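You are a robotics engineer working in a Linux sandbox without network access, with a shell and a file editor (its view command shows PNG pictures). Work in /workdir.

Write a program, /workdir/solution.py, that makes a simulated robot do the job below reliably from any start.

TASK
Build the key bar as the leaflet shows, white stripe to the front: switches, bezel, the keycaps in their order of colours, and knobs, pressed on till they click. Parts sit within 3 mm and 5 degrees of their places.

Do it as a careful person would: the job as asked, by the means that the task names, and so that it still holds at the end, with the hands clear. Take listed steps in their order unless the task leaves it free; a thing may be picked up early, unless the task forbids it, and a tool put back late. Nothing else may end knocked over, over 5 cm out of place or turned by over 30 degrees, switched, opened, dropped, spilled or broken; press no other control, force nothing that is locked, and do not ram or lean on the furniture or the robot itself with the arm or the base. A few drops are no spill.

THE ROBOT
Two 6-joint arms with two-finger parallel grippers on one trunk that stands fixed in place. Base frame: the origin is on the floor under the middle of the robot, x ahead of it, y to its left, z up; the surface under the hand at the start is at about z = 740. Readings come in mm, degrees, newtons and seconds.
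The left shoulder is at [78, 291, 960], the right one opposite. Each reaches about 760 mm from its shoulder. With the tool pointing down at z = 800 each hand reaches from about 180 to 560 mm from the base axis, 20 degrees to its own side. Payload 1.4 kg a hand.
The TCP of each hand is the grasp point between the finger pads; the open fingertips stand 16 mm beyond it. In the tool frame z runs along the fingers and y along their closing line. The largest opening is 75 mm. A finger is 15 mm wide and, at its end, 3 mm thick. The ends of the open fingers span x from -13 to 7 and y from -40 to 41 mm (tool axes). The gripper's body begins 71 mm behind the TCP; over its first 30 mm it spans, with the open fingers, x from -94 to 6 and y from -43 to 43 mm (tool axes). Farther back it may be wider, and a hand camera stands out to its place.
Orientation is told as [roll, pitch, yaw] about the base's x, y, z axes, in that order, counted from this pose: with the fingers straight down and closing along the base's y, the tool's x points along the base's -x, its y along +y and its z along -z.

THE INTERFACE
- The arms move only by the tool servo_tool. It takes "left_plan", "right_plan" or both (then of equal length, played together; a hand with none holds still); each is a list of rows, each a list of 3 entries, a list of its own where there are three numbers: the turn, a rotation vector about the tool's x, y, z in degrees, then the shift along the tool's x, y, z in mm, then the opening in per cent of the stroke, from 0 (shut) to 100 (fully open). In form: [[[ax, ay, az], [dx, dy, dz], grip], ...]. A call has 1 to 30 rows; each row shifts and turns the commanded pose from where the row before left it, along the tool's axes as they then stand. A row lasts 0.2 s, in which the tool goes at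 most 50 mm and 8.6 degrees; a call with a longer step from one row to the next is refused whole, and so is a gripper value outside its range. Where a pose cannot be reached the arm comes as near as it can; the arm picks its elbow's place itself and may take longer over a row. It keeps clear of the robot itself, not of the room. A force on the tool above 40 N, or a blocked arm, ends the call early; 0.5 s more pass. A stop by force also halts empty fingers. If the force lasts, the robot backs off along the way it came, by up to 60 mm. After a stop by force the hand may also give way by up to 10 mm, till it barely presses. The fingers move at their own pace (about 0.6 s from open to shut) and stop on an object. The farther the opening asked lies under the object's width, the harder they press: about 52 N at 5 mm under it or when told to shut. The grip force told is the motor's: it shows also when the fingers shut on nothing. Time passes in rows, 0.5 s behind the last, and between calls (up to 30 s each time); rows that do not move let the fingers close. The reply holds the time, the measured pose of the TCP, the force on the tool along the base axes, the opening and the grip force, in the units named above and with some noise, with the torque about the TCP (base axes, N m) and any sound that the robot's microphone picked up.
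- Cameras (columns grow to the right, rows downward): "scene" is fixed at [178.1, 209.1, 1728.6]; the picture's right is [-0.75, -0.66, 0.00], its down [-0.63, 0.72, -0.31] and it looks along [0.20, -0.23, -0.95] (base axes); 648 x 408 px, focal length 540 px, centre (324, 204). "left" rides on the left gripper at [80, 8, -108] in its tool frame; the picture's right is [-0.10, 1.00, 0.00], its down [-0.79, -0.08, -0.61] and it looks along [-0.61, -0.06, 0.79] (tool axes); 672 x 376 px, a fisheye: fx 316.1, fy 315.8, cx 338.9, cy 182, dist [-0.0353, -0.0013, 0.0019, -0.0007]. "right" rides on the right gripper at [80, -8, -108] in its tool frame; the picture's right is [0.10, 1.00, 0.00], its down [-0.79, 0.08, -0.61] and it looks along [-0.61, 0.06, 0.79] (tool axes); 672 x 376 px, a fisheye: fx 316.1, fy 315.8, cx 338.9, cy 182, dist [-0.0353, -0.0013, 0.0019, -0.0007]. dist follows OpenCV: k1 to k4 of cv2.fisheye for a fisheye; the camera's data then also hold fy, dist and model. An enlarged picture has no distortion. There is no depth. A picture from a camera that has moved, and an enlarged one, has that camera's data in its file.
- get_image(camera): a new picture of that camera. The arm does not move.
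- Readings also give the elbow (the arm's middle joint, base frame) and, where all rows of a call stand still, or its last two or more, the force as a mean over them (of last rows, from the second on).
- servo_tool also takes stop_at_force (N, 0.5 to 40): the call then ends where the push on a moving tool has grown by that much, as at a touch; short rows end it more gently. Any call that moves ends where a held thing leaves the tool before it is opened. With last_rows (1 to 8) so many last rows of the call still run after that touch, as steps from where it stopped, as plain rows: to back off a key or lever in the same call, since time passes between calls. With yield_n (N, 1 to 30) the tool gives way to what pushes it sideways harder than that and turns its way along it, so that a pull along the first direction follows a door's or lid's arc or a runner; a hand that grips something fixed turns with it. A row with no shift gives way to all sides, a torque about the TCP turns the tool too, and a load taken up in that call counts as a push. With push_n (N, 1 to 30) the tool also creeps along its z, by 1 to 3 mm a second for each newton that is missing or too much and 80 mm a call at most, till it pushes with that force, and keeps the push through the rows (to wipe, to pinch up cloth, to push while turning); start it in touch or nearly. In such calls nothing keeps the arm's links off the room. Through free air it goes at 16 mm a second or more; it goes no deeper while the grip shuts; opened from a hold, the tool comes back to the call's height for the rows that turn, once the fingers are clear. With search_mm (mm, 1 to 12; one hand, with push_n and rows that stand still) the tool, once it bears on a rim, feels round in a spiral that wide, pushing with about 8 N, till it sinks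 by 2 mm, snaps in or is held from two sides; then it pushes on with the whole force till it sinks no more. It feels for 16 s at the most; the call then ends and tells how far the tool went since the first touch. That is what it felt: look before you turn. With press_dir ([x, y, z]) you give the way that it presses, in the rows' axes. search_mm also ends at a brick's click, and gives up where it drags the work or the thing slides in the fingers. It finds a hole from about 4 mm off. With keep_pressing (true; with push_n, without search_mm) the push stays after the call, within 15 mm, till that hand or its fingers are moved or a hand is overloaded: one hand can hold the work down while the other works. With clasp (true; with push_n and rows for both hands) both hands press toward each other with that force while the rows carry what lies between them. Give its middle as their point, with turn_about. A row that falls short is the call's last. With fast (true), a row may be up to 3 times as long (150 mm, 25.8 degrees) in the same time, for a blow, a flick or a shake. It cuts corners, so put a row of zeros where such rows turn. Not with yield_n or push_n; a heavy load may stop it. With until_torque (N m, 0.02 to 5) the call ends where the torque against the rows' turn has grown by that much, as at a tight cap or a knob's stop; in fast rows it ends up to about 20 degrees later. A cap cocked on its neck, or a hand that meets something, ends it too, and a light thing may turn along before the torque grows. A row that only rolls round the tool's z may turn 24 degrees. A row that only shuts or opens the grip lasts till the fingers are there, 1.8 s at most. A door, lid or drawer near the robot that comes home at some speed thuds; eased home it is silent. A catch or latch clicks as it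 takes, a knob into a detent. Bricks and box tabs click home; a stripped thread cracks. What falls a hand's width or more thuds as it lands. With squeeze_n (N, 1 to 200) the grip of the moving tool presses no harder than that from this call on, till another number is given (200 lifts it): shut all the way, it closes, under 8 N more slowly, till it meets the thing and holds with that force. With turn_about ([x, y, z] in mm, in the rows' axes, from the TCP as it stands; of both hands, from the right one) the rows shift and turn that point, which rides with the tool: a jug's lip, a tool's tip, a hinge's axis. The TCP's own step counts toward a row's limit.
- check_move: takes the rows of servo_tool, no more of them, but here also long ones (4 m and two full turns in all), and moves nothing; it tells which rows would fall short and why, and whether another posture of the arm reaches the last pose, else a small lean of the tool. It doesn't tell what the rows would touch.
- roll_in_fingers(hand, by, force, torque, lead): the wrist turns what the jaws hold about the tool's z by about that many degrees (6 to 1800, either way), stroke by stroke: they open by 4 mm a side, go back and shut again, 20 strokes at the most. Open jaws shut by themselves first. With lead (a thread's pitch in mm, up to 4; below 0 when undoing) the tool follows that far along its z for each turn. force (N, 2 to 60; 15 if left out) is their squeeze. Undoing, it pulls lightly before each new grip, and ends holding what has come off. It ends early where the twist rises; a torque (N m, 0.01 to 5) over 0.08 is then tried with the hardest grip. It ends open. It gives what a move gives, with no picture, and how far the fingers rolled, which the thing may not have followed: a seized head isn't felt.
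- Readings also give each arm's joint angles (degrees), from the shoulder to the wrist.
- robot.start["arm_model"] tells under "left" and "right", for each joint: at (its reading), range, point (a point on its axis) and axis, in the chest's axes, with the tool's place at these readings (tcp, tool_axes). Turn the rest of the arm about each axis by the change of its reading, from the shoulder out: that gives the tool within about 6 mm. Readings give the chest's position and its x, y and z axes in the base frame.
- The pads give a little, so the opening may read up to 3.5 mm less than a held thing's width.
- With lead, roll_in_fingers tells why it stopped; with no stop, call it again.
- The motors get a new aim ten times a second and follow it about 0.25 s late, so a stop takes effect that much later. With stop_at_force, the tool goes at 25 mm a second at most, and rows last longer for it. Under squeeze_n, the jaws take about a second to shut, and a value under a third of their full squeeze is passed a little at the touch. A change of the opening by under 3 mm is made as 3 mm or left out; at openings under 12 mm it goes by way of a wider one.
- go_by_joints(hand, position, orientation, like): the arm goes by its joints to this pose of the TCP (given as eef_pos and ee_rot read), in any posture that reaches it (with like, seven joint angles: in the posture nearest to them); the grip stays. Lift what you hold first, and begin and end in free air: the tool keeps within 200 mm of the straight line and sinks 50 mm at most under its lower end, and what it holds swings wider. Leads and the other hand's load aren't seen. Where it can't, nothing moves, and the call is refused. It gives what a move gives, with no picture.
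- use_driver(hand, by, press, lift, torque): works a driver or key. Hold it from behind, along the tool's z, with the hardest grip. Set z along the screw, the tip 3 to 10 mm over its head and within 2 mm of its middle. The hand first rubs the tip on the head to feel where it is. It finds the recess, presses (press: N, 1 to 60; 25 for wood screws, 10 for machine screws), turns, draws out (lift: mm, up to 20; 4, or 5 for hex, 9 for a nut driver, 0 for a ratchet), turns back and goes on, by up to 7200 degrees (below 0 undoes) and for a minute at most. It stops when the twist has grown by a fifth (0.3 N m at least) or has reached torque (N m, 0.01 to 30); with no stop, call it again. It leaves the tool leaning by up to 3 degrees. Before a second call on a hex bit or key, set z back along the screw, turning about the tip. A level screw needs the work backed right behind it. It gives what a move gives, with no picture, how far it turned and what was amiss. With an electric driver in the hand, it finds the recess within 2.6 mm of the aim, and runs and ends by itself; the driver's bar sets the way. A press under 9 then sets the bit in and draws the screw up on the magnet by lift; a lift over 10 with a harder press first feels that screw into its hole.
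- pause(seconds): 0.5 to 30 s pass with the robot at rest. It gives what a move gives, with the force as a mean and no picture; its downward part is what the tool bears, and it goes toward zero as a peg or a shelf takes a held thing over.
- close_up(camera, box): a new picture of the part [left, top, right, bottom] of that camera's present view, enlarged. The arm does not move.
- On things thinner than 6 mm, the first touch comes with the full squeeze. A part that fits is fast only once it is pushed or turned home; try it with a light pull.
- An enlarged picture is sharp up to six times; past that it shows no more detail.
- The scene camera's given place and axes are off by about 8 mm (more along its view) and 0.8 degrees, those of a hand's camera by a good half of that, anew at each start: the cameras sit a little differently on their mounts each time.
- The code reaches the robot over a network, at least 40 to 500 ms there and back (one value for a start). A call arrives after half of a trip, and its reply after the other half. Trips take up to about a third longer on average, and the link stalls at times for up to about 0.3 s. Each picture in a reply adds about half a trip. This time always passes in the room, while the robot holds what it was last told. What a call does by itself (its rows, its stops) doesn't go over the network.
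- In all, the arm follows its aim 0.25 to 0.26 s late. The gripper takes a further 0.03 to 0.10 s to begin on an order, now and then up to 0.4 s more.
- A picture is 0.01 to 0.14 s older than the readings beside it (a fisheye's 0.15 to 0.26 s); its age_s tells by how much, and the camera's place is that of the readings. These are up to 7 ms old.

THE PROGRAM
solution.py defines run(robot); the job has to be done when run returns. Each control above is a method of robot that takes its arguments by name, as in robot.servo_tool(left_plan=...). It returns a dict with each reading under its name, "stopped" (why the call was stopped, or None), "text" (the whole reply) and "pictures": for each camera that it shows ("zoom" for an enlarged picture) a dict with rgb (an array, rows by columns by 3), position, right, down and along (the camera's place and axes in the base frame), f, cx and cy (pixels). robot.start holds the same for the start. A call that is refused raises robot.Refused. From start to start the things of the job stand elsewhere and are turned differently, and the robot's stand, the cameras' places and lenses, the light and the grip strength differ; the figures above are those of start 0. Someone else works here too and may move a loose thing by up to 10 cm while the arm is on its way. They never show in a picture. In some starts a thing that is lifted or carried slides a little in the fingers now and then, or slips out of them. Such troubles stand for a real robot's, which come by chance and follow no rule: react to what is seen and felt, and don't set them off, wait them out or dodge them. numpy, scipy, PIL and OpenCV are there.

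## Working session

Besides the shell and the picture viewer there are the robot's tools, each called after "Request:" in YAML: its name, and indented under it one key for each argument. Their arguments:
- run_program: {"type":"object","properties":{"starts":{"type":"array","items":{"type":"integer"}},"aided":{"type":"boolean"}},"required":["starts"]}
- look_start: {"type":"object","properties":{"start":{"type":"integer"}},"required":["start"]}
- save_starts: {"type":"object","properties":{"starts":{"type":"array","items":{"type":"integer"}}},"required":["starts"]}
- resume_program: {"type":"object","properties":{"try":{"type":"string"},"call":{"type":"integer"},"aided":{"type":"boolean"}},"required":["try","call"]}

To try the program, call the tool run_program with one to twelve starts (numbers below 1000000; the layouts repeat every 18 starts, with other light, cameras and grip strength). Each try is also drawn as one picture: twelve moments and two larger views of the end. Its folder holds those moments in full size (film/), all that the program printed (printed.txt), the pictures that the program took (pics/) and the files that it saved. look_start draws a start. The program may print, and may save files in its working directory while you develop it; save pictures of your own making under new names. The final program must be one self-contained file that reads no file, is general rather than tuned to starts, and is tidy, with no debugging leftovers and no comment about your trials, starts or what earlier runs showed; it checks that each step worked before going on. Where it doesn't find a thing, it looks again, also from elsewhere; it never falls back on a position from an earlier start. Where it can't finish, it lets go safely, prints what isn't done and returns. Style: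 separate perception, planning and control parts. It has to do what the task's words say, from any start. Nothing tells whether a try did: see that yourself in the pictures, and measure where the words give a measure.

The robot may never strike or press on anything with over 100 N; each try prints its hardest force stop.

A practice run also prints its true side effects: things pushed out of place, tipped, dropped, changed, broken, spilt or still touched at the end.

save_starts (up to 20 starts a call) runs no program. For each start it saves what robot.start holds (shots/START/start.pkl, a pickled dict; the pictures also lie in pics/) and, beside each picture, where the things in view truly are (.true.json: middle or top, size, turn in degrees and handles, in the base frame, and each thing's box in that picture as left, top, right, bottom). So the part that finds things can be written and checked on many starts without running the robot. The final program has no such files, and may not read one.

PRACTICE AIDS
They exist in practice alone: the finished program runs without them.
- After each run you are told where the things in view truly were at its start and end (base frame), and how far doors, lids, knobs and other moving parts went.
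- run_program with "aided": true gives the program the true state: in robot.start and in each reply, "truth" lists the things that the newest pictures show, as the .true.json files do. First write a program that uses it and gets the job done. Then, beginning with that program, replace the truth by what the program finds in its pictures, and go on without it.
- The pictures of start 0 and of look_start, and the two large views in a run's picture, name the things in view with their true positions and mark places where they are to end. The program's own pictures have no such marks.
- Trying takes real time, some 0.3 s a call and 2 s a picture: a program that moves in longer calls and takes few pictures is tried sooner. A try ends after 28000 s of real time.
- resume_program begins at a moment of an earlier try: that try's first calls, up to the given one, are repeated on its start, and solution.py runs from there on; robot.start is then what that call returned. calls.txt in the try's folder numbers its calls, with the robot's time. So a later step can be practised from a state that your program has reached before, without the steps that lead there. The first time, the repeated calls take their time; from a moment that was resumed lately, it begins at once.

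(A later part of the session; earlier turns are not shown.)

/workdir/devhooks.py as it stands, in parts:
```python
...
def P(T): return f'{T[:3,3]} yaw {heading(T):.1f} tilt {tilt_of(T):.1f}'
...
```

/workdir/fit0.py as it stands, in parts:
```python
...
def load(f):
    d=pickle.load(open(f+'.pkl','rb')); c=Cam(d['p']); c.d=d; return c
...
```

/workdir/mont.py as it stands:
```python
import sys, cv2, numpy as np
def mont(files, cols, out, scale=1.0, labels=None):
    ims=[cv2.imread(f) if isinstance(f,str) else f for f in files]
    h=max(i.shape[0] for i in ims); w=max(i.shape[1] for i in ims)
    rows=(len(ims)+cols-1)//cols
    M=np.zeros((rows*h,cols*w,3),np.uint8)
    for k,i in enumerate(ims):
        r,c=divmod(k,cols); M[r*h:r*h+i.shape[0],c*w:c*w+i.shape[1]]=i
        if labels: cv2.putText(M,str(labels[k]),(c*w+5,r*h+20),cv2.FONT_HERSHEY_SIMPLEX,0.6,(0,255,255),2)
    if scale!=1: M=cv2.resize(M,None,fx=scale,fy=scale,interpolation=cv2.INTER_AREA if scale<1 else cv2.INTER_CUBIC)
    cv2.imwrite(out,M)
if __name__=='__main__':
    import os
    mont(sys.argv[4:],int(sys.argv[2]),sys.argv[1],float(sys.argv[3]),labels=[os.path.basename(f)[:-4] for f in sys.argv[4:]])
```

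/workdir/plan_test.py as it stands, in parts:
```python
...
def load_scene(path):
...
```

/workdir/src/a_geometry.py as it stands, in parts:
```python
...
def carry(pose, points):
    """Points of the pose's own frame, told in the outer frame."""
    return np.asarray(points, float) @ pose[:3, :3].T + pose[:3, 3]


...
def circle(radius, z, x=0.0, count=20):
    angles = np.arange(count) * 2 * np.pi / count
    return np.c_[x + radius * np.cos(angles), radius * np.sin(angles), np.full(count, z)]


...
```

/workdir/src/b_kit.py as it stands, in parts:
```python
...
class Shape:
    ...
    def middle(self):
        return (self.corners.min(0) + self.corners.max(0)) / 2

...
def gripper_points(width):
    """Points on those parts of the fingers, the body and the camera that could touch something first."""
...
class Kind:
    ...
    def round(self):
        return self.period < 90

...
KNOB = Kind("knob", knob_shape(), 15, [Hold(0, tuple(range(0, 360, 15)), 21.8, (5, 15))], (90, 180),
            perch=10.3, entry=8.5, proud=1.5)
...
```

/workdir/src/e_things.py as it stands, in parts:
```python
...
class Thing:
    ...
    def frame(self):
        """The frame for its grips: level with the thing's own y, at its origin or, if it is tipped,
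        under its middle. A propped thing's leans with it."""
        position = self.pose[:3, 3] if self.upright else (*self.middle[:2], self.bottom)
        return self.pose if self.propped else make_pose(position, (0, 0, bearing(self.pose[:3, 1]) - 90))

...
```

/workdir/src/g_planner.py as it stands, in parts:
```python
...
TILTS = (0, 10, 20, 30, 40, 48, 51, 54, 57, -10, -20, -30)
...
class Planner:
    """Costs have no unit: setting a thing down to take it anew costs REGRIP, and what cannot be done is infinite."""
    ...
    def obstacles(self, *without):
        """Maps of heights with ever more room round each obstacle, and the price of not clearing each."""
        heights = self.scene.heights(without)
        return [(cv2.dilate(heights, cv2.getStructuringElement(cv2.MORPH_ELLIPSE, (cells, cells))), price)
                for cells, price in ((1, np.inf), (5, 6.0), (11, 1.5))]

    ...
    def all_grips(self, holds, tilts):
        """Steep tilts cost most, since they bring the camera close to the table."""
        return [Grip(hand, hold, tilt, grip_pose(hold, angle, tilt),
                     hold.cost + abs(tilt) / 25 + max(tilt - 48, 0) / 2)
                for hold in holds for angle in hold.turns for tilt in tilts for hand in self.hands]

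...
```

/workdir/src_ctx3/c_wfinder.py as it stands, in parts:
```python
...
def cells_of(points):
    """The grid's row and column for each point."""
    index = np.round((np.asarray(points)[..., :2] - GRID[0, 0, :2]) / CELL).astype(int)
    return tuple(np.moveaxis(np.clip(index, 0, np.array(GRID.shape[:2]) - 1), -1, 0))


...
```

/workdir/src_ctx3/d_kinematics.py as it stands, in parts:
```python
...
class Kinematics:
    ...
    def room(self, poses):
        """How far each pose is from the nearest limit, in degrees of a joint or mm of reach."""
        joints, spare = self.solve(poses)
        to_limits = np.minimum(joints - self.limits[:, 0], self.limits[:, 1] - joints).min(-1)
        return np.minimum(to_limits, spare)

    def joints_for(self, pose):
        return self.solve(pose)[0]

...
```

```bash
cd /workdir && grep -n "THING knob\|THING orange\|THING bezel\|SETBACK\|_scene" runs/048_start67/log.txt | cut -c1-120; ls runs/048_start67/*_scene.pkl; cat > t58.py <<'E'
exec(open('/workdir/plan_test.py').read())
hands,sc=load_scene(sys.argv[1]); pl=Planner(hands,sc,[])
knob=max((t for t in sc.loose if t.kind is KNOB),key=lambda t:t.middle[0]); sc.loose=[knob]
print(P(knob.pose))
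obs=pl.obstacles(knob)
for g in pl.all_grips(knob.holds,TILTS):
    tool=knob.frame@g.pose; room=g.hand.arm.room(tool)
    if room>-12:
        pts=carry(tool,gripper_points(g.opening)); gap=pts[:,2]-obs[0][0][cells_of(pts)]
        print(g.hand.side,g.tilt,g.hand.arm.joints_for(tool).round(),'room',round(float(room),1),'gap',gap.min().round(1),pts[gap.argmin()].round())
E
python3 t58.py runs/048_start67/345_scene.pkl
```

```text
259:THING orange keycap [ 555.65 -159.17  740.  ] yaw -150.0 tilt 0.0 740.0
261:THING bezel [605.62 141.71 752.6 ] yaw -68.0 tilt 0.0 752.6
266:THING knob [563.06 -66.32 740.  ] yaw -156.0 tilt 0.0 740.0
397:THING orange keycap [ 555.65 -159.17  740.  ] yaw -150.0 tilt 0.0 740.0
399:THING bezel [605.62 141.71 752.6 ] yaw -68.0 tilt 0.0 752.6
404:THING knob [563.06 -66.32 740.  ] yaw -156.0 tilt 0.0 740.0
406:THING knob [656.47 -84.2  740.  ] yaw -64.2 tilt 0.0 740.0
417:SETBACK the blue keycap is not where it was
561:THING orange keycap [ 556.83 -158.83  740.  ] yaw -59.8 tilt 0.0 740.0
573:THING knob [561.56 -65.75 740.  ] yaw -177.8 tilt 0.0 740.0
574:THING bezel [605.18 146.17 752.6 ] yaw -68.3 tilt 0.0 752.6
676:THING orange keycap [ 556.83 -158.83  740.  ] yaw -59.8 tilt 0.0 740.0
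678:THING bezel [608.3  140.83 752.6 ] yaw -68.1 tilt 0.0 752.6
689:THING knob [561.56 -65.75 740.  ] yaw -177.8 tilt 0.0 740.0
690:THING knob [650.94 -73.5  740.  ] yaw 178.4 tilt 0.0 740.0
1035:SETBACK the switch does not sit in the fingers as it should
1151:THING orange keycap [ 553.82 -161.14  740.  ] yaw 29.5 tilt 0.0 740.0
1153:THING bezel [606.5  142.58 752.6 ] yaw -67.8 tilt 0.0 752.6
1154:THING knob [564.83 -69.62 740.  ] yaw -45.8 tilt 0.0 740.0
1240:THING orange keycap [ 553.82 -161.14  740.  ] yaw 29.5 tilt 0.0 740.0
1242:THING bezel [606.5  142.58 752.6 ] yaw -67.8 tilt 0.0 752.6
1243:THING knob [564.83 -69.62 740.  ] yaw -45.8 tilt 0.0 740.0
1244:THING knob [657.52 -83.15 740.  ] yaw -55.3 tilt 0.0 740.0
1743:SETBACK no way was found to move the knob
1814:THING knob [651.44 -74.22 740.  ] yaw -146.6 tilt 0.0 740.0
runs/048_start67/088_scene.pkl
runs/048_start67/114_scene.pkl
runs/048_start67/168_scene.pkl
runs/048_start67/197_scene.pkl
runs/048_start67/318_scene.pkl
runs/048_start67/345_scene.pkl
runs/048_start67/487_scene.pkl
runs/048_start67/345_scene.pkl
work spot [390.61   6.8  760.  ] yaw -89.8 tilt 0.0 14.7 stay 14.7
 t 3.2
  switch         [409.57 180.09 752.3 ] yaw -91.8 tilt 0.0 left x 0 tilt 0 roll -66.0 cost 0.0 LAST [390.46  54.42 760.  ] yaw -89.8 tilt 0.0
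SETBACK no way was found to move the switch
[657.52 -83.15 740.  ] yaw -55.3 tilt 0.0
left 57 [ 28.  90.  24.  14.  68. -15.] room -9.8 gap -27.5 [676. -74. 745.]
left 54 [31. 89. 24. 15. 83. -5.] room -6.7 gap -28.0 [672. -69. 745.]
left 57 [31. 88. 28.  9. 82. -5.] room 1.7 gap -28.0 [673. -70. 745.]
right 48 [ 28.  82.  32.  33. 126.  42.] room 4.7 gap -22.8 [674. -68. 753.]
right 51 [ 28.  79.  40.  26. 128.  41.] room 11.8 gap -22.5 [674. -68. 754.]
left 54 [34. 89. 24. 15. 97.  6.] room -6.8 gap -22.1 [674. -68. 754.]
right 54 [ 29.  77.  46.  19. 131.  39.] room 18.5 gap -22.1 [674. -68. 754.]
left 57 [34. 88. 27.  9. 97.  5.] room 1.6 gap -22.0 [669. -66. 745.]
right 57 [ 29.  76.  51.  13. 133.  38.] room 24.9 gap -22.0 [669. -66. 745.]
right 40 [ 24.  80.  34.  33. 111.  28.] room 5.9 gap -13.9 [669. -64. 752.]
right 48 [ 26.  72.  55.  13. 116.  26.] room 31.3 gap -13.8 [669. -68. 753.]
right 51 [ 26.  70.  60.   6. 117.  25.] room 40.0 gap -13.5 [669. -68. 754.]
right 54 [ 27.  69.  65.  -0. 119.  24.] room 43.4 gap -13.1 [669. -68. 754.]
left 57 [ 37.  90.  24.  14. 112.  16.] room -10.1 gap -12.8 [670. -68. 754.]
right 57 [ 27.  69.  68.  -6. 120.  23.] room 43.0 gap -12.8 [670. -68. 754.]
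right 40 [ 22.  74.  47.  22. 101.  14.] room 19.3 gap -5.9 [ 667. -100.  752.]
right 48 [ 23.  68.  64.   3. 103.  13.] room 46.8 gap -4.8 [664. -65. 753.]
right 51 [ 23.  67.  69.  -4. 104.  12.] room 46.5 gap -5.5 [ 667. -100.  754.]
right 54 [ 24.  66.  73. -10. 105.  12.] room 46.3 gap -5.1 [ 668. -100.  754.]
right 57 [ 24.  65.  77. -16. 106.  11.] room 46.0 gap -4.8 [ 668. -100.  754.]
right 40 [20. 73. 50. 19. 90.  1.] room 24.0 gap -15.4 [ 672. -100.  752.]
right 48 [20. 67. 67. -0. 90.  1.] room 49.6 gap -14.3 [ 672. -100.  753.]
right 51 [20. 66. 72. -7. 90.  1.] room 49.5 gap -14.0 [ 672. -100.  754.]
right 54 [ 20.  65.  76. -13.  91.   1.] room 49.5 gap -13.6 [673. -99. 754.]
right 57 [ 20.  64.  79. -19.  91.   1.] room 49.5 gap -15.8 [672. -96. 754.]
right 40 [ 18.  74.  47.  21.  79. -13.] room 20.0 gap -23.9 [676. -95. 752.]
right 48 [ 18.  68.  65.   2.  77. -12.] room 48.4 gap -22.8 [676. -95. 753.]
right 51 [ 17.  66.  70.  -4.  77. -11.] room 51.5 gap -22.5 [676. -95. 754.]
right 54 [ 17.  66.  74. -11.  76. -10.] room 52.3 gap -25.1 [676. -95. 754.]
right 57 [ 17.  65.  77. -17.  75. -10.] room 52.7 gap -24.8 [677. -95. 754.]
right 40 [ 16.  79.  36.  31.  69. -27.] room 7.4 gap -26.5 [675. -94. 749.]
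right 48 [ 15.  71.  56.  11.  65. -25.] room 33.1 gap -28.0 [674. -96. 745.]
right 51 [ 15.  70.  61.   5.  64. -24.] room 41.9 gap -28.0 [674. -95. 745.]
right 54 [ 14.  69.  66.  -1.  62. -23.] room 49.1 gap -27.5 [675. -95. 745.]
right 57 [ 14.  68.  69.  -7.  61. -21.] room 49.7 gap -30.0 [675. -94. 745.]
right 48 [ 13.  81.  36.  31.  54. -40.] room 7.3 gap -30.0 [676. -91. 745.]
right 51 [ 13.  78.  43.  23.  52. -39.] room 14.6 gap -30.0 [677. -90. 745.]
right 54 [ 12.  76.  48.  17.  50. -38.] room 21.5 gap -29.0 [677. -90. 745.]
right 57 [ 11.  75.  53.  11.  48. -36.] room 28.0 gap -29.3 [676. -92. 747.]
right -30 [  29.   88.   24.   51.  114. -129.] room -11.3 gap -32.5 [680. -71. 750.]
```

```bash
cd /workdir && R=runs/048_start67; grep -n "knob" $R/log.txt | sed -n '1,200p' | awk -F: '$1>1040 && $1<1250' | cut -c1-110; grep -A1 "seen.*-> knob" $R/log.txt | grep ">  *[0-9]" | tr -d '\n'; cat > t59.py <<'E'
exec(open('/workdir/lib.py').read())
d=pickle.load(open(sys.argv[1],'rb')); h=d['fixtures'].astype(np.float32)
im=cv2.applyColorMap(np.clip((h-740)*3,0,255).astype(np.uint8),cv2.COLORMAP_JET); im[h<741]=230
for n,T,s in d['things']:
    c=cells_of(T[:3,3]); cv2.circle(im,(int(c[1]),int(c[0])),5,(0,0,0),1)
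cv2.imwrite(sys.argv[2],cv2.resize(im[::-1,::-1],None,fx=1.5,fy=1.5,interpolation=cv2.INTER_NEAREST))
E
python3 t59.py $R/345_scene.pkl view/a.png; ls $R/*_view.jpg | tr '\n' ' ' | sed 's/runs.048_start67.//g'
```

```text
1080:   seen [392.  98.] 740.0 switch -> knob 0.58 74 108
1084:   seen [569.75 -71.5 ] 740.0 switch -> knob 0.79 128 0
1092:   seen [567.88 -73.38] 740.0 switch -> knob 0.82 129 0
1141:   bottom knob [562.66 -66.53 751.6 ] 743.6 745.4
1143:   bottom knob [563.48 -64.72 752.73] 744.7 745.5
1144:   bottom knob [399.34 103.87 771.08] 758.2 758.2
1154:THING knob [564.83 -69.62 740.  ] yaw -45.8 tilt 0.0 740.0
1195:   seen [654.26 -76.6 ] 740.0 switch -> knob 0.76 109 2
1226:   bottom knob [562.66 -66.53 751.6 ] 743.6 745.4
1228:   bottom knob [563.48 -64.72 752.73] 744.7 745.5
1229:   bottom knob [653.29 -76.22 752.12] 743.9 743.9
1230:   bottom knob [399.34 103.87 771.08] 758.2 758.2
1243:THING knob [564.83 -69.62 740.  ] yaw -45.8 tilt 0.0 740.0
1244:THING knob [657.52 -83.15 740.  ] yaw -55.3 tilt 0.0 740.0
   > 019_seen   > 026_seen   > 031_seen   > 066_seen   > 078_seen   > 082_seen   > 099_seen   > 124_seen   > 133_seen   > 186_seen   > 296_seen   > 298_seen   > 302_seen   > 338_seen   > 477_seen   > 485_seen001_view.jpg 005_view.jpg 012_view.jpg 020_view.jpg 027_view.jpg 032_view.jpg 040_view.jpg 052_view.jpg 067_view.jpg 070_view.jpg 079_view.jpg 083_view.jpg 089_view.jpg 094_view.jpg 098_view.jpg 100_view.jpg 101_view.jpg 103_view.jpg 106_view.jpg 107_view.jpg 109_view.jpg 110_view.jpg 117_view.jpg 125_view.jpg 134_view.jpg 137_view.jpg 139_view.jpg 142_view.jpg 144_view.jpg 151_view.jpg 159_view.jpg 160_view.jpg 162_view.jpg 165_view.jpg 169_view.jpg 174_view.jpg 176_view.jpg 179_view.jpg 180_view.jpg 183_view.jpg 188_view.jpg 189_view.jpg 192_view.jpg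 193_view.jpg 278_view.jpg 286_view.jpg 294_view.jpg 297_view.jpg 299_view.jpg 303_view.jpg 307_view.jpg 308_view.jpg 311_view.jpg 312_view.jpg 314_view.jpg 316_view.jpg 319_view.jpg 325_view.jpg 326_view.jpg 328_view.jpg 329_view.jpg 333_view.jpg 335_view.jpg 337_view.jpg 340_view.jpg 341_view.jpg 460_view.jpg 462_view.jpg 465_view.jpg 467_view.jpg 469_view.jpg 471_view.jpg 473_view.jpg 475_view.jpg 478_view.jpg 480_view.jpg 482_view.jpg 483_view.jpg 
```

View /workdir/view/a.png

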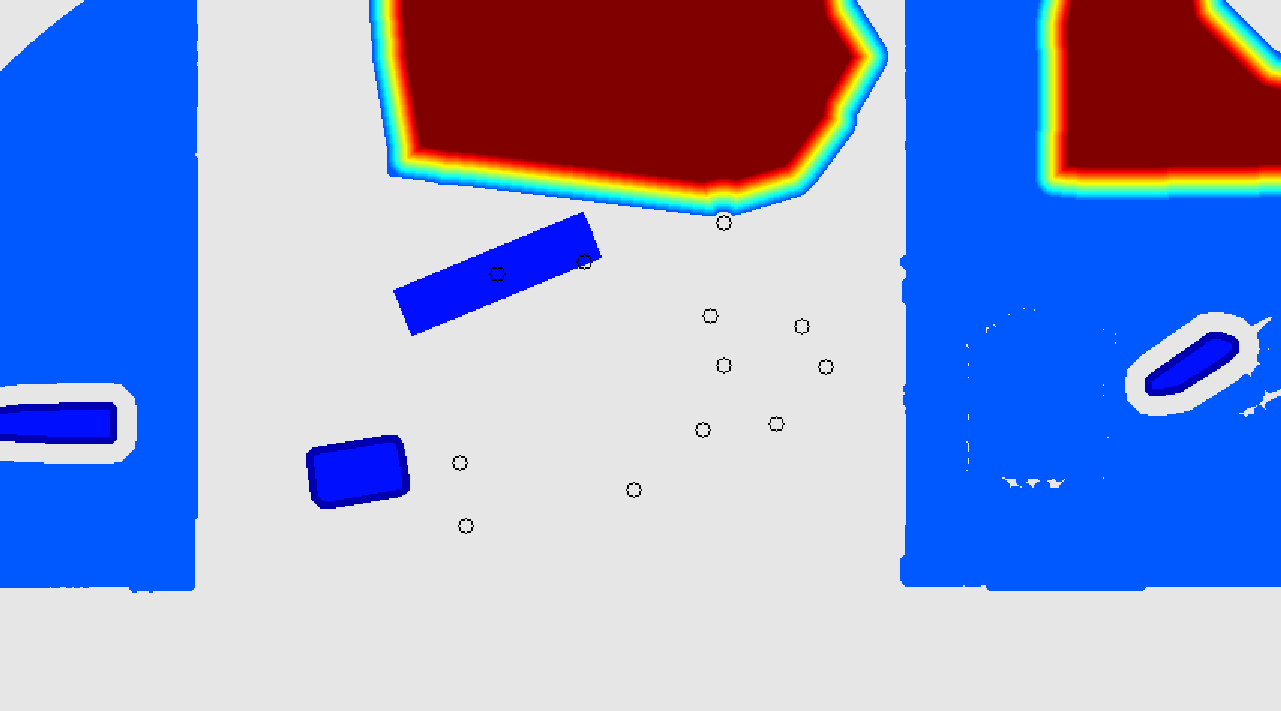

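```bash
cd /workdir && R=runs/048_start67; python3 mont.py view/m.png 3 0.9 $R/294_view.jpg $R/299_view.jpg $R/314_view.jpg $R/335_view.jpg $R/337_view.jpg $R/338_seen.jpg; cat src/d_topview.py
```

```text
# ======================================================================================
# Perception: telling things by their colour in a view from above
# ======================================================================================

CELL = 1.5
GRID = np.dstack(np.meshgrid(np.arange(170, 880, CELL), np.arange(-640, 640, CELL), [TABLE + 6], indexing="ij"))

# Each hue as log(red / green) and log(blue / green), counted from the mat's own, which is about tan.
TAN = (0.1, -0.2)
HUES = dict(mat=(0, 0), red=(0.9, 0.07), orange=(0.47, -0.6), yellow=(0.08, -0.9), green=(-0.66, -0.37),
            blue=(-0.45, 0.66), brown=(0.3, -0.1), pink=(0.3, 0.25), grey=(-0.08, 0.14),
            mint=(-0.45, 0.02), teal=(-0.7, 0.25))


def tints(rgb):
    """log(red / green), log(blue / green) and log brightness."""
    logs = np.log(rgb.astype(np.float32) + 8)
    return np.stack([logs[..., 0] - logs[..., 1], logs[..., 2] - logs[..., 1], logs.mean(-1)], -1)


def mat_tint(values):
    """The usual tint among those values that could be the tan mat's."""
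    tan = (np.abs(values[:, :2] - TAN) < (0.13, 0.14)).all(1) & (values[:, 2] > 4.3)
    return np.median(values[tan] if tan.sum() > 50 else values, axis=0)


def hue_masks(values):
    """For each hue, which of the tints lie nearest to it."""
    nearest = np.argmin([np.linalg.norm(values - hue, axis=-1) for hue in HUES.values()], 0)
    return {name: nearest == index for index, name in enumerate(HUES)}


def distances_to(mask):
    return np.minimum(cv2.distanceTransform((~mask).astype(np.uint8), cv2.DIST_L2, 5), 1000) * CELL


def grown(mask, distance):
    return distances_to(mask) <= distance


def smoothed(mask, gaps, specks):
    """The mask with its narrow gaps filled and its thin specks taken away."""
    return grown(~grown(~grown(mask, gaps / 2), gaps / 2 + specks / 2), specks / 2)


def cells_of(points):
    """The grid's row and column for each point."""
    index = np.round((np.asarray(points)[..., :2] - GRID[0, 0, :2]) / CELL).astype(int)
    return tuple(np.moveaxis(np.clip(index, 0, np.array(GRID.shape[:2]) - 1), -1, 0))


def footprint(*groups):
    """The cells under the convex outline of each group of points."""
    mask = np.zeros(GRID.shape[:2], np.uint8)
    for points in groups:
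        cv2.fillConvexPoly(mask, cv2.convexHull(np.stack(cells_of(points)[::-1], -1).astype(np.int32)), 1)
    return mask > 0


def regions(mask, smallest, largest=np.inf):
    """The mask's connected parts of such an area, each as a mask."""
    _, labels, boxes, _ = cv2.connectedComponentsWithStats(mask.astype(np.uint8))
    areas = boxes[1:, 4] * CELL ** 2
    return [labels == 1 + index for index in np.flatnonzero((areas > smallest) & (areas < largest))]


def rectangle_round(mask):
    """The centre, the sides and the angle of the smallest rectangle round the mask's cells."""
    return cv2.minAreaRect(GRID[mask][:, :2].astype(np.float32))


def outward_of(mask):
    """The cells that lie beside the mask's or farther from the robot's midline."""
    mask = cv2.dilate(mask.astype(np.uint8), np.ones((121, 9), np.uint8)) > 0
    right, left = np.split(mask, [cells_of((0, 0))[1]], axis=1)
    return np.hstack([np.maximum.accumulate(right[:, ::-1], 1)[:, ::-1], np.maximum.accumulate(left, 1)])


@dataclass
class Patch:
    """A patch of colour: the rectangle round it with its -y side to the front, the height of what it
    lies on, and what it could be."""
    pose: np.ndarray
    size: np.ndarray
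    support: float
    kinds: list


class TopView:
    """A picture laid flat on the table, with a mask for each hue."""

    def __init__(self, picture, blockers):
        pixels = picture.project(GRID)
        coarse = GRID[::4, ::4]
        free = unhidden(picture.eye, coarse.reshape(-1, 3), blockers).reshape(coarse.shape[:2])
        hidden = np.kron(~free, np.ones((4, 4), bool))[:GRID.shape[0], :GRID.shape[1]]
        slant = np.linalg.norm(GRID - picture.eye, axis=2) / (picture.eye[2] - TABLE)
        self.seen, self.steep = picture.contains(pixels) & (slant < 2.1) & ~grown(hidden, 12), slant < 1.55
        values = tints(sample(picture.rgb, pixels))
        self.tints = values - mat_tint(values[self.seen])
        self.masks = {name: mask & self.seen for name, mask in hue_masks(self.tints[..., :2]).items()}
        brightness = self.tints[..., 2]
        self.masks["dark"] = self.mask("grey", "mat") & (brightness < -0.9)
        self.masks["white"] = self.masks["grey"] & (brightness > -0.12)
        self.masks["mat"] &= ~self.masks["dark"]
        self.masks["grey"] &= ~self.mask("dark", "white")
        self.foreign = outward_of(smoothed(smoothed(self.mask("mint", "teal"), 0, 16), 90, 40))
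        sheets = regions(smoothed(smoothed(self.masks["white"], 6, 18), 80, 40), 3000)
        self.paper = footprint(*(GRID[sheet] for sheet in sheets if min(rectangle_round(sheet)[1]) > 64))

    def mask(self, *names):
        return np.any([self.masks[name] for name in names], axis=0)

    def patches(self, mask, smallest, largest, kinds):
        """The mask's patches of such an area, but none on the leaflet or on a neighbouring mat."""
        elsewhere, found = self.foreign | grown(self.paper, 15) | (np.abs(GRID[..., 0] - 520) > 290), []
        for inside in regions(mask, smallest, largest):
            centre, size, angle = rectangle_round(inside)
            along = STRIPE_TO_FRONT + wrapped(angle + 90 * (size[1] > size[0]) - STRIPE_TO_FRONT, 180)
            pose = make_pose((*centre, TABLE + 6), (0, 0, along))
            pink = max(self.masks["pink"][cells_of(carry(pose, circle(radius, 0)))].mean() for radius in (8, 16))
            if elsewhere[inside].mean() < 0.3:
                found.append(Patch(pose, np.sort(size)[::-1], HOLDER if pink > 0.35 else TABLE, kinds))
        return found

    def bars(self, mask, kind):
        """The mask's patches that have about the size of a long part."""
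        patches = self.patches(smoothed(smoothed(mask, 3, 5), 26, 28), 6000, 26000, [kind])
        return [patch for patch in patches if 185 < patch.size[0] < 290 and patch.size[1] < 130]

    def candidates(self, covered, thorough):
        """Patches that could be parts; `covered` tells whether the bezel lies on the case, whose top may shine."""
        case = self.mask("brown", "grey", "dark", *CAPS) if covered else self.masks["grey"]
        shine = smoothed(self.masks["white"], 0, 8) & ~grown(self.paper, 15)
        found = self.bars(case, CASE) or self.bars(case | shine, CASE)
        found += [] if covered else self.bars(self.masks["brown"], BEZEL)
        pale = self.mask("white", "dark") | self.masks["grey"] & grown(self.masks["white"], 6)
        pale &= thorough | ~footprint(*(carry(patch.pose, rectangle(*patch.size + 6, 0)) for patch in found))
        for colour in set(CAPS) - {"white"}:
            found += self.patches(smoothed(self.masks[colour], 3, 7), 120, 1200, [CAPS[colour]])
        near_white = grown(smoothed(self.masks["white"], 0, 3), 14) & self.steep
        return found + [patch for patch in self.patches(smoothed(pale, 8, 8), 110, 1500, [SWITCH, KNOB, CAPS["white"]])
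                        if patch.size[0] < 60 and (thorough or near_white[cells_of(patch.pose[:3, 3])])]

    def front_edge(self):
        """How clearly the table's bright front edge shows, and how far ahead it lies for each column."""
        light = cv2.GaussianBlur(self.tints[..., 2], (0, 0), 1.0)
        drop = np.where(self.seen & np.roll(self.seen, 5, 0), np.clip(light - np.roll(light, 5, 0), -0.1, 0.2), 0)
        columns = np.flatnonzero(np.abs(GRID[0, :, 1]) < 400)[::3]
        rows = np.flatnonzero((GRID[:, 0, 0] > 200) & (GRID[:, 0, 0] < 460))
        slopes = np.tan(np.radians(np.arange(-6, 6.1, 0.5)))
        lifts = np.round(slopes[:, None] * GRID[0, columns, 1] / CELL).astype(int)
        scores = drop[np.maximum(rows[None, :, None] + lifts[:, None], 0), columns].mean(2)
        slope, row = np.unravel_index(scores.argmax(), scores.shape)
        return float(scores.max()), GRID[rows[row], 0, 0] + slopes[slope] * GRID[0, :, 1]
```

View /workdir/view/m.png

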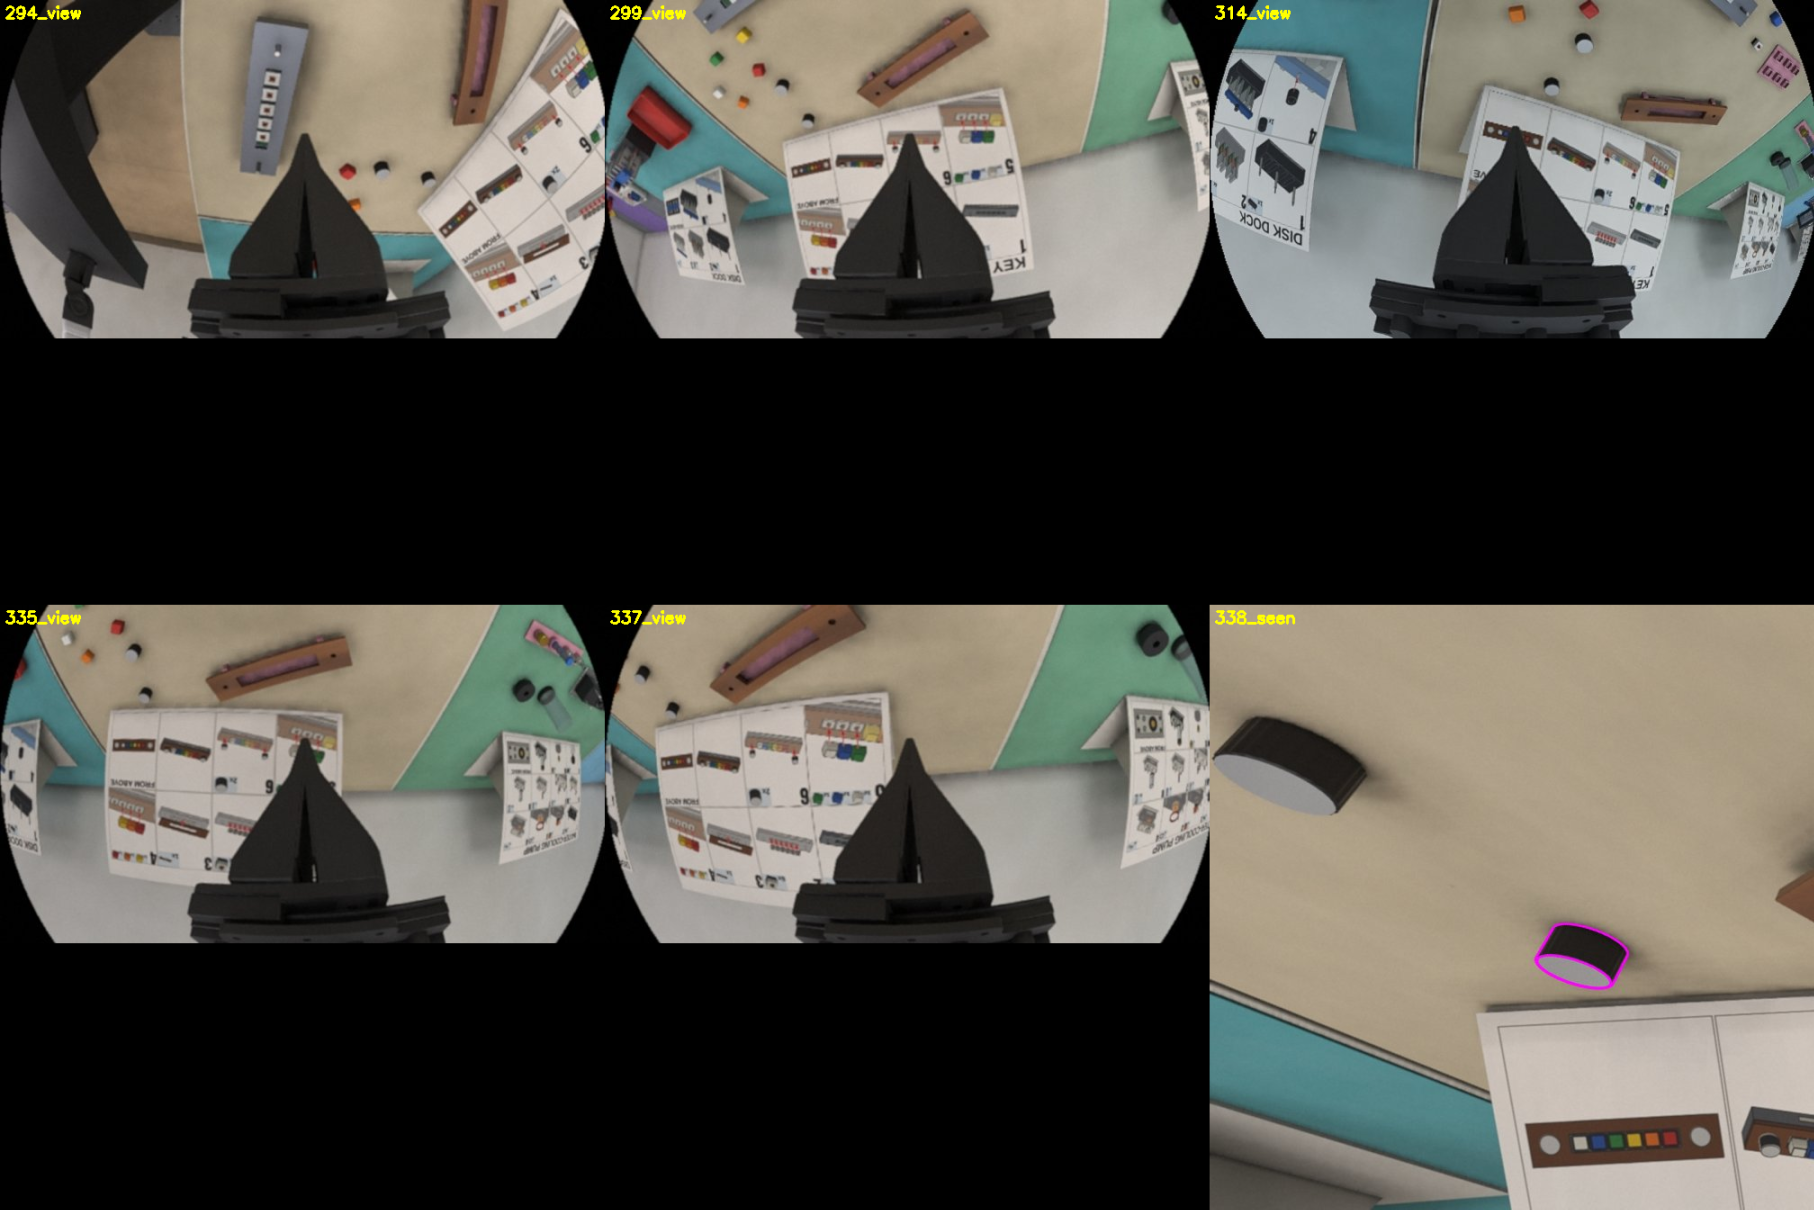

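```bash
cd /workdir && ls && wc -l src/* && cat build.py && python3 build.py && wc -l solution.py
```

```text
__pycache__
build.py
cmp.py
dev.py
devhooks.py
e1.py
e2.py
e3.py
e4.py
ed.py
expA.py
exp_pick.py
fit0.py
kin.py
lg.sh
lib.py
lib_ctx3.py
models0.py
mont.py
only_survey.py
p1.py
p11.py
p12.py
p13.py
p14.py
p15.py
p2.py
p3.py
pics
plan_test.py
runs
shots
solution.py
src
src_ctx10
src_ctx11
src_ctx3
src_ctx5
src_ctx6
src_ctx8
src_ctx9
st.py
st0.pkl
st1.pkl
st2.pkl
st3.pkl
st4.pkl
st5.pkl
st6.pkl
start0
state.pkl
sysid.pkl
t1.py
t10.py
t11.py
t12.py
t13.py
t14.py
t15.py
t16.py
t17.py
t18.py
t19.py
t2.py
t20.py
t21.py
t22.py
t23.py
t24.py
t25.py
t26.py
t27.py
t28.py
t29.py
t3.py
t30.py
t31.py
t32.py
t33.py
t34.py
t35.py
t36.py
t37.py
t38.py
t39.py
t4.py
t40.py
t41.py
t42.py
t43.py
t44.py
t45.py
t46.py
t47.py
t48.py
t49.py
t5.py
t50.py
t51.py
t52.py
t53.py
t54.py
t55.py
t56.py
t57.py
t58.py
t59.py
t6.py
t7.py
t8.py
t9.py
view
x_bezel.py
x_bezel2.py
x_empty.py
x_reach.py
x_sync.py
   144 src/a_geometry.py
   248 src/b_kit.py
   236 src/c_vision.py
   155 src/d_topview.py
   406 src/e_things.py
   182 src/f_kinematics.py
   329 src/g_planner.py
   227 src/h_hand.py
   526 src/i_job.py
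  2453 total
import sys,glob
text='\n\n'.join(open(f).read().strip('\n')+'\n' for f in sorted(glob.glob('/workdir/src/*.py')))
if 'final' in sys.argv: text=''.join(l for l in text.splitlines(True) if not l.rstrip().endswith('#DEV'))
else:
    text+='\n\n'+open('/workdir/devhooks.py').read()
    for a in sys.argv[1:]: text+='\n'+open(a).read()
open('/workdir/solution.py','w').write(text); compile(text,'solution.py','exec'); print(len(text.splitlines()),'lines')
2518 lines
2518 solution.py
```

```bash
cd /workdir && cat src/h_hand.py
```

```text
# ======================================================================================
# Control: one hand with its camera
# ======================================================================================

class Link:
    """The robot, its latest readings, and how often something was heard to snap home."""

    def __init__(self, robot):
        self.robot, self.readings, self.snaps = robot, robot.start, 0

    def call(self, name, **arguments):
        try:
            reply = getattr(self.robot, name)(**arguments)
        except self.robot.Refused as refusal:
            raise Setback(f"{name} was refused: {refusal}") from refusal
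        self.readings = {**self.readings, **reply}
        sounds = " ".join(line for line in reply["text"].splitlines() if line.startswith("heard"))
        self.snaps += "snap" in sounds or "click" in sounds
        log_call(name, arguments, reply)  #DEV
        return reply


class Hand:
    """Poses and joint angles are the true ones as far as known: the readings plus the calibrated offsets.
    The hand is `astray` if a row fell short, which leaves the commanded pose only roughly known.
    It takes a kind of part that much `higher` than sight tells as its earlier grips have shown to be needed."""

    STROKE = 75.0
    DRAG = np.array([0.28, 0.7, 0.55, 0.5, 0.4, 0.5])
    SIDEWAYS = np.array([True, False, False, False, True, True])
    LOOSE = np.array([0, 0, 0, 0, 0.9, 0.7])
    RUN_UP = 24.0

    def __init__(self, link, side):
        start = link.robot.start
        self.link, self.side = link, side
        self.model, self.arm = Kinematics(start, side), Kinematics(start, side)
        self.offsets = np.zeros(6)
        self.command, self.opening, self.load = self.read_pose, self.STROKE, 0.0
        self.fisheye = Picture(start["pictures"][side])
        self.mount, self.aligned = inverse(self.read_pose) @ self.fisheye.pose, False
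        self.trims, self.higher = defaultdict(lambda: np.zeros(3)), defaultdict(float)
        self.cargo, self.astray = np.zeros((0, 3)), False

    def reading(self, name):
        return self.link.readings[f"{self.side}_{name}"]

    @property
    def read_pose(self):
        turned = Rotation.from_euler("xyz", self.reading("ee_rot"), degrees=True).as_matrix()
        return make_pose(self.reading("eef_pos"), turned) @ POINTING_DOWN

    @property
    def read_joints(self):
        return self.model.joints_for(self.read_pose)

    @property
    def joints(self):
        return self.read_joints + self.offsets

    @property
    def pose(self):
        return self.arm.forward(self.joints)

    @property
    def width(self):
        return self.reading("gripper_width")

    @property
    def push(self):
        """How hard the tool bears down."""
        return self.reading("force")[2]

    @property
    def blockers(self):
        return [(gripper_shape(self.width), self.pose)]

    def look(self, point=None, size=None):
        """The camera's whole view, or an enlarged one of that size (mm) round the point."""
        self.fisheye.pose = self.pose @ self.mount
        if point is None:
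            data = self.link.call("get_image", camera=self.side)["pictures"][self.side]
        else:
            half = np.clip(size * self.fisheye.scale_at(point) / 2, 30, 186)
            centre = np.clip(self.fisheye.project(point), half, self.fisheye.size - half)
            box = np.r_[centre - half, centre + half].round().astype(int).tolist()
            data = self.link.call("close_up", camera=self.side, box=box)["pictures"]["zoom"]
        return Picture(data, self.fisheye.pose)

    def align_camera(self, enough):
        """Finds how the camera sits on the hand from its view of the open fingers, if enough of them shows."""
        tool = self.pose
        guesses = [tool @ shift(z=depth) for depth in range(-18, 19, 6)]
        fit = search_shape(self.look(tool[:3, 3], 125), gripper_shape(self.width), guesses,
                           prior_of((8, 8, 8), (0.5, 0.5, 0.5)), radius=18, count=10)
        log("camera", self.side, own_step(tool, fit.pose), round(fit.support, 2))  #DEV
        if fit.support > enough:
            self.mount, self.aligned = inverse(fit.pose) @ tool @ self.mount, True

    def bearing_up(self, joints, load):
        """How far the joints' aims have to lead for the arm to bear up that load at the cargo's middle."""
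        return self.arm.yielding(joints, load * UP, self.cargo.sum(0) / max(len(self.cargo), 1))

    def rows_for(self, aims):
        """Rows that send the joints through these aims, one each unless the step is too long for that."""
        rows, command = [], self.command
        for aim in aims:
            leading = aim - self.offsets + self.bearing_up(aim, self.load)
            goal = self.model.forward(np.clip(leading, *(self.model.limits + (0.3, -0.3)).T))
            step = own_step(command, goal)
            for remaining in range(int(max(norm(step[:3]) / 45, norm(step[3:]) / 8)) + 1, 0, -1):
                step = own_step(command, goal) / remaining
                rows.append([step[3:].tolist(), step[:3].tolist(), 100 * self.opening / self.STROKE])
                command = command @ make_pose(step[:3], step[3:])
        return rows

    def send(self, rows, **options):
        for first in range(0, len(rows), 30):
            plan = rows[first:first + 30]
            reply = self.link.call("servo_tool", **{f"{self.side}_plan": plan}, **options)
            if reply["stopped"] or "now the measured" in reply["text"]:
                self.command, self.astray = self.read_pose, False
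                lost = "left the tool" in reply["text"]
                raise (Setback if lost else Bump)(f"the {self.side} arm {reply['stopped']}")
            if "out of reach" in reply["text"]:
                self.command, self.astray = self.read_pose, True
                raise Bump(f"the {self.side} arm fell short")
            for turned, shifted, _ in plan:
                self.command = self.command @ make_pose(shifted, turned)

    def play(self, aims, **options):
        self.send(self.rows_for(aims), **options)

    def follow(self, poses, **options):
        """Goes through these poses, each joint leading by as much as its friction holds it back.
        Where the elbow is nearly straight it has to turn a lot, and is given more time."""
        way, lead, aims = [self.joints], np.zeros(6), []
        for joints in self.arm.joints_for(poses):
            pace = np.interp(joints[2], (30, 60), (4, 12))
            way += list(np.linspace(way[-1], joints, int(abs(joints - way[-1])[2] / pace) + 2)[1:])
        for behind, joints in zip(way, way[1:]):
            lead = np.clip(lead + joints - behind, -self.DRAG, self.DRAG)
            aims.append(joints + lead)
        self.play(aims + aims[-1:], **options)

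    def set_opening(self, opening, **options):
        """Moves the fingers alone; the joints' aims are first set where the joints stand, so that they stay."""
        rows = self.rows_for([self.joints])
        self.opening = min(opening, self.STROKE)
        self.send(rows + [[[0, 0, 0], [0, 0, 0], 100 * self.opening / self.STROKE]], **options)

    def rise(self, height, pace=20.0, **options):
        """Straight up by that much, or as far as the arm reaches."""
        self.follow(self.arm.vertical(self.pose, height, pace), **options)

    def hoist(self, height):
        """Lifts the cargo; a heavy one's weight is corrected by how far the arm falls short."""
        top = shift(z=height) @ self.pose
        self.rise(height)
        short = top[2, 3] - self.pose[2, 3]
        log("   hoist short", round(short, 1))  #DEV
        if self.load and short > 10:
            per_newton = outer_step(self.pose, self.arm.forward(self.joints + self.bearing_up(self.joints, 1)))[2]
            self.load += min((short - 5) / per_newton, 2.5)
            self.rise(short)

    def travel(self, target):
        """Goes to the target: up till the hand and its cargo clear all parts, across, and down."""
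        self.follow(self.arm.route(self.pose, target, np.vstack([gripper_points(self.width), self.cargo])))
        if self.astray:
            self.restate_command()

    def restate_command(self):
        """Makes the commanded pose what it is taken to be."""
        self.astray = False
        angles = Rotation.from_matrix((self.command @ POINTING_DOWN)[:3, :3]).as_euler("xyz", degrees=True)
        self.link.call("go_by_joints", hand=self.side, position=self.command[:3, 3].tolist(),
                       orientation=angles.tolist(), like=list(self.reading("joint angles")))

    def lower(self, target, to_touch, point=(0, 0, 16)):
        """Comes straight down on the target, and learns from how far that point of the tool misses.

        The way down is brisk, since slow joints stick and jump. The joints that act sideways are set
        before it, the wrist's only if they are well off; the base makes up for their rest.
        """
        now, spot = self.joints, carry(target, point)
        trim = self.trims[to_touch, round(tilt_of(target @ POINTING_DOWN) / 30), self.load > 0]
        outward = unit((spot - self.arm.base) * (1, 1, 0))
        axes = np.array([outward, np.cross(UP, outward), UP])
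        aim = shift(*(trim @ axes)) @ target
        goal = self.arm.joints_for(aim)
        kept = np.where(np.abs(now - goal) < self.LOOSE, now - goal, 0)
        aside = (carry(self.arm.forward(goal + kept), point) - carry(aim, point)) @ axes[1]
        kept[0] = -self.arm.signs[0] * np.degrees(aside / ((spot - self.arm.base) @ outward))
        wanted = goal + kept - now
        kick = self.SIDEWAYS * self.DRAG * np.sign(wanted) * (np.abs(wanted) > 0.04)
        way = [self.arm.joints_for(shift(z=height) @ aim) + kept for height in (self.RUN_UP, 16, 9, 4, 0)]
        lead = ~self.SIDEWAYS * self.DRAG * 0.7 * np.sign(way[-1] - way[0])
        ending = [self.arm.joints_for(shift(z=-4) @ aim) + kept + lead] if to_touch else [way[-1] + lead, way[-1]]
        self.play([now + way[0] - way[1] - lead, way[0] - lead + kick, way[0] - lead + kick]
                  + [joints + lead for joints in way] + ending)
        miss = axes @ (carry(self.pose, point) - spot)
        if to_touch:
            miss[2] = max(miss[2], 0) if self.push < 2.5 else -1.0 * (self.push > 9)
        trim[:] = np.clip(trim - 0.5 * np.clip(miss, -5, 5), -9, 9)
        log("      trim", miss, trim)  #DEV

    def press(self, forces, point=(0, 0, 16), depth=0.0):
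        """Sinks by the depth and pushes straight down, ever harder, till something snaps home."""
        snaps, force = self.link.snaps, 0.0
        if depth > 2.5:
            with suppress(Bump):
                self.rise(-depth - 0.1, 4)
        start = self.pose

        def aims(pushes, share):
            joints = self.arm.joints_for(shift(z=share * np.clip(self.pose[2, 3] - start[2, 3], -7, 0)) @ start)
            return [joints + self.arm.yielding(joints, -push * UP, point) for push in pushes]

        try:
            for goal in forces:
                if self.link.snaps == snaps:
                    self.play(aims((force / 2 + goal / 2, goal, goal), 1.0))
                    force = goal
        except Bump:
            force = 2.0
        self.play(aims((force / 2, 1.0), 0.5))
```

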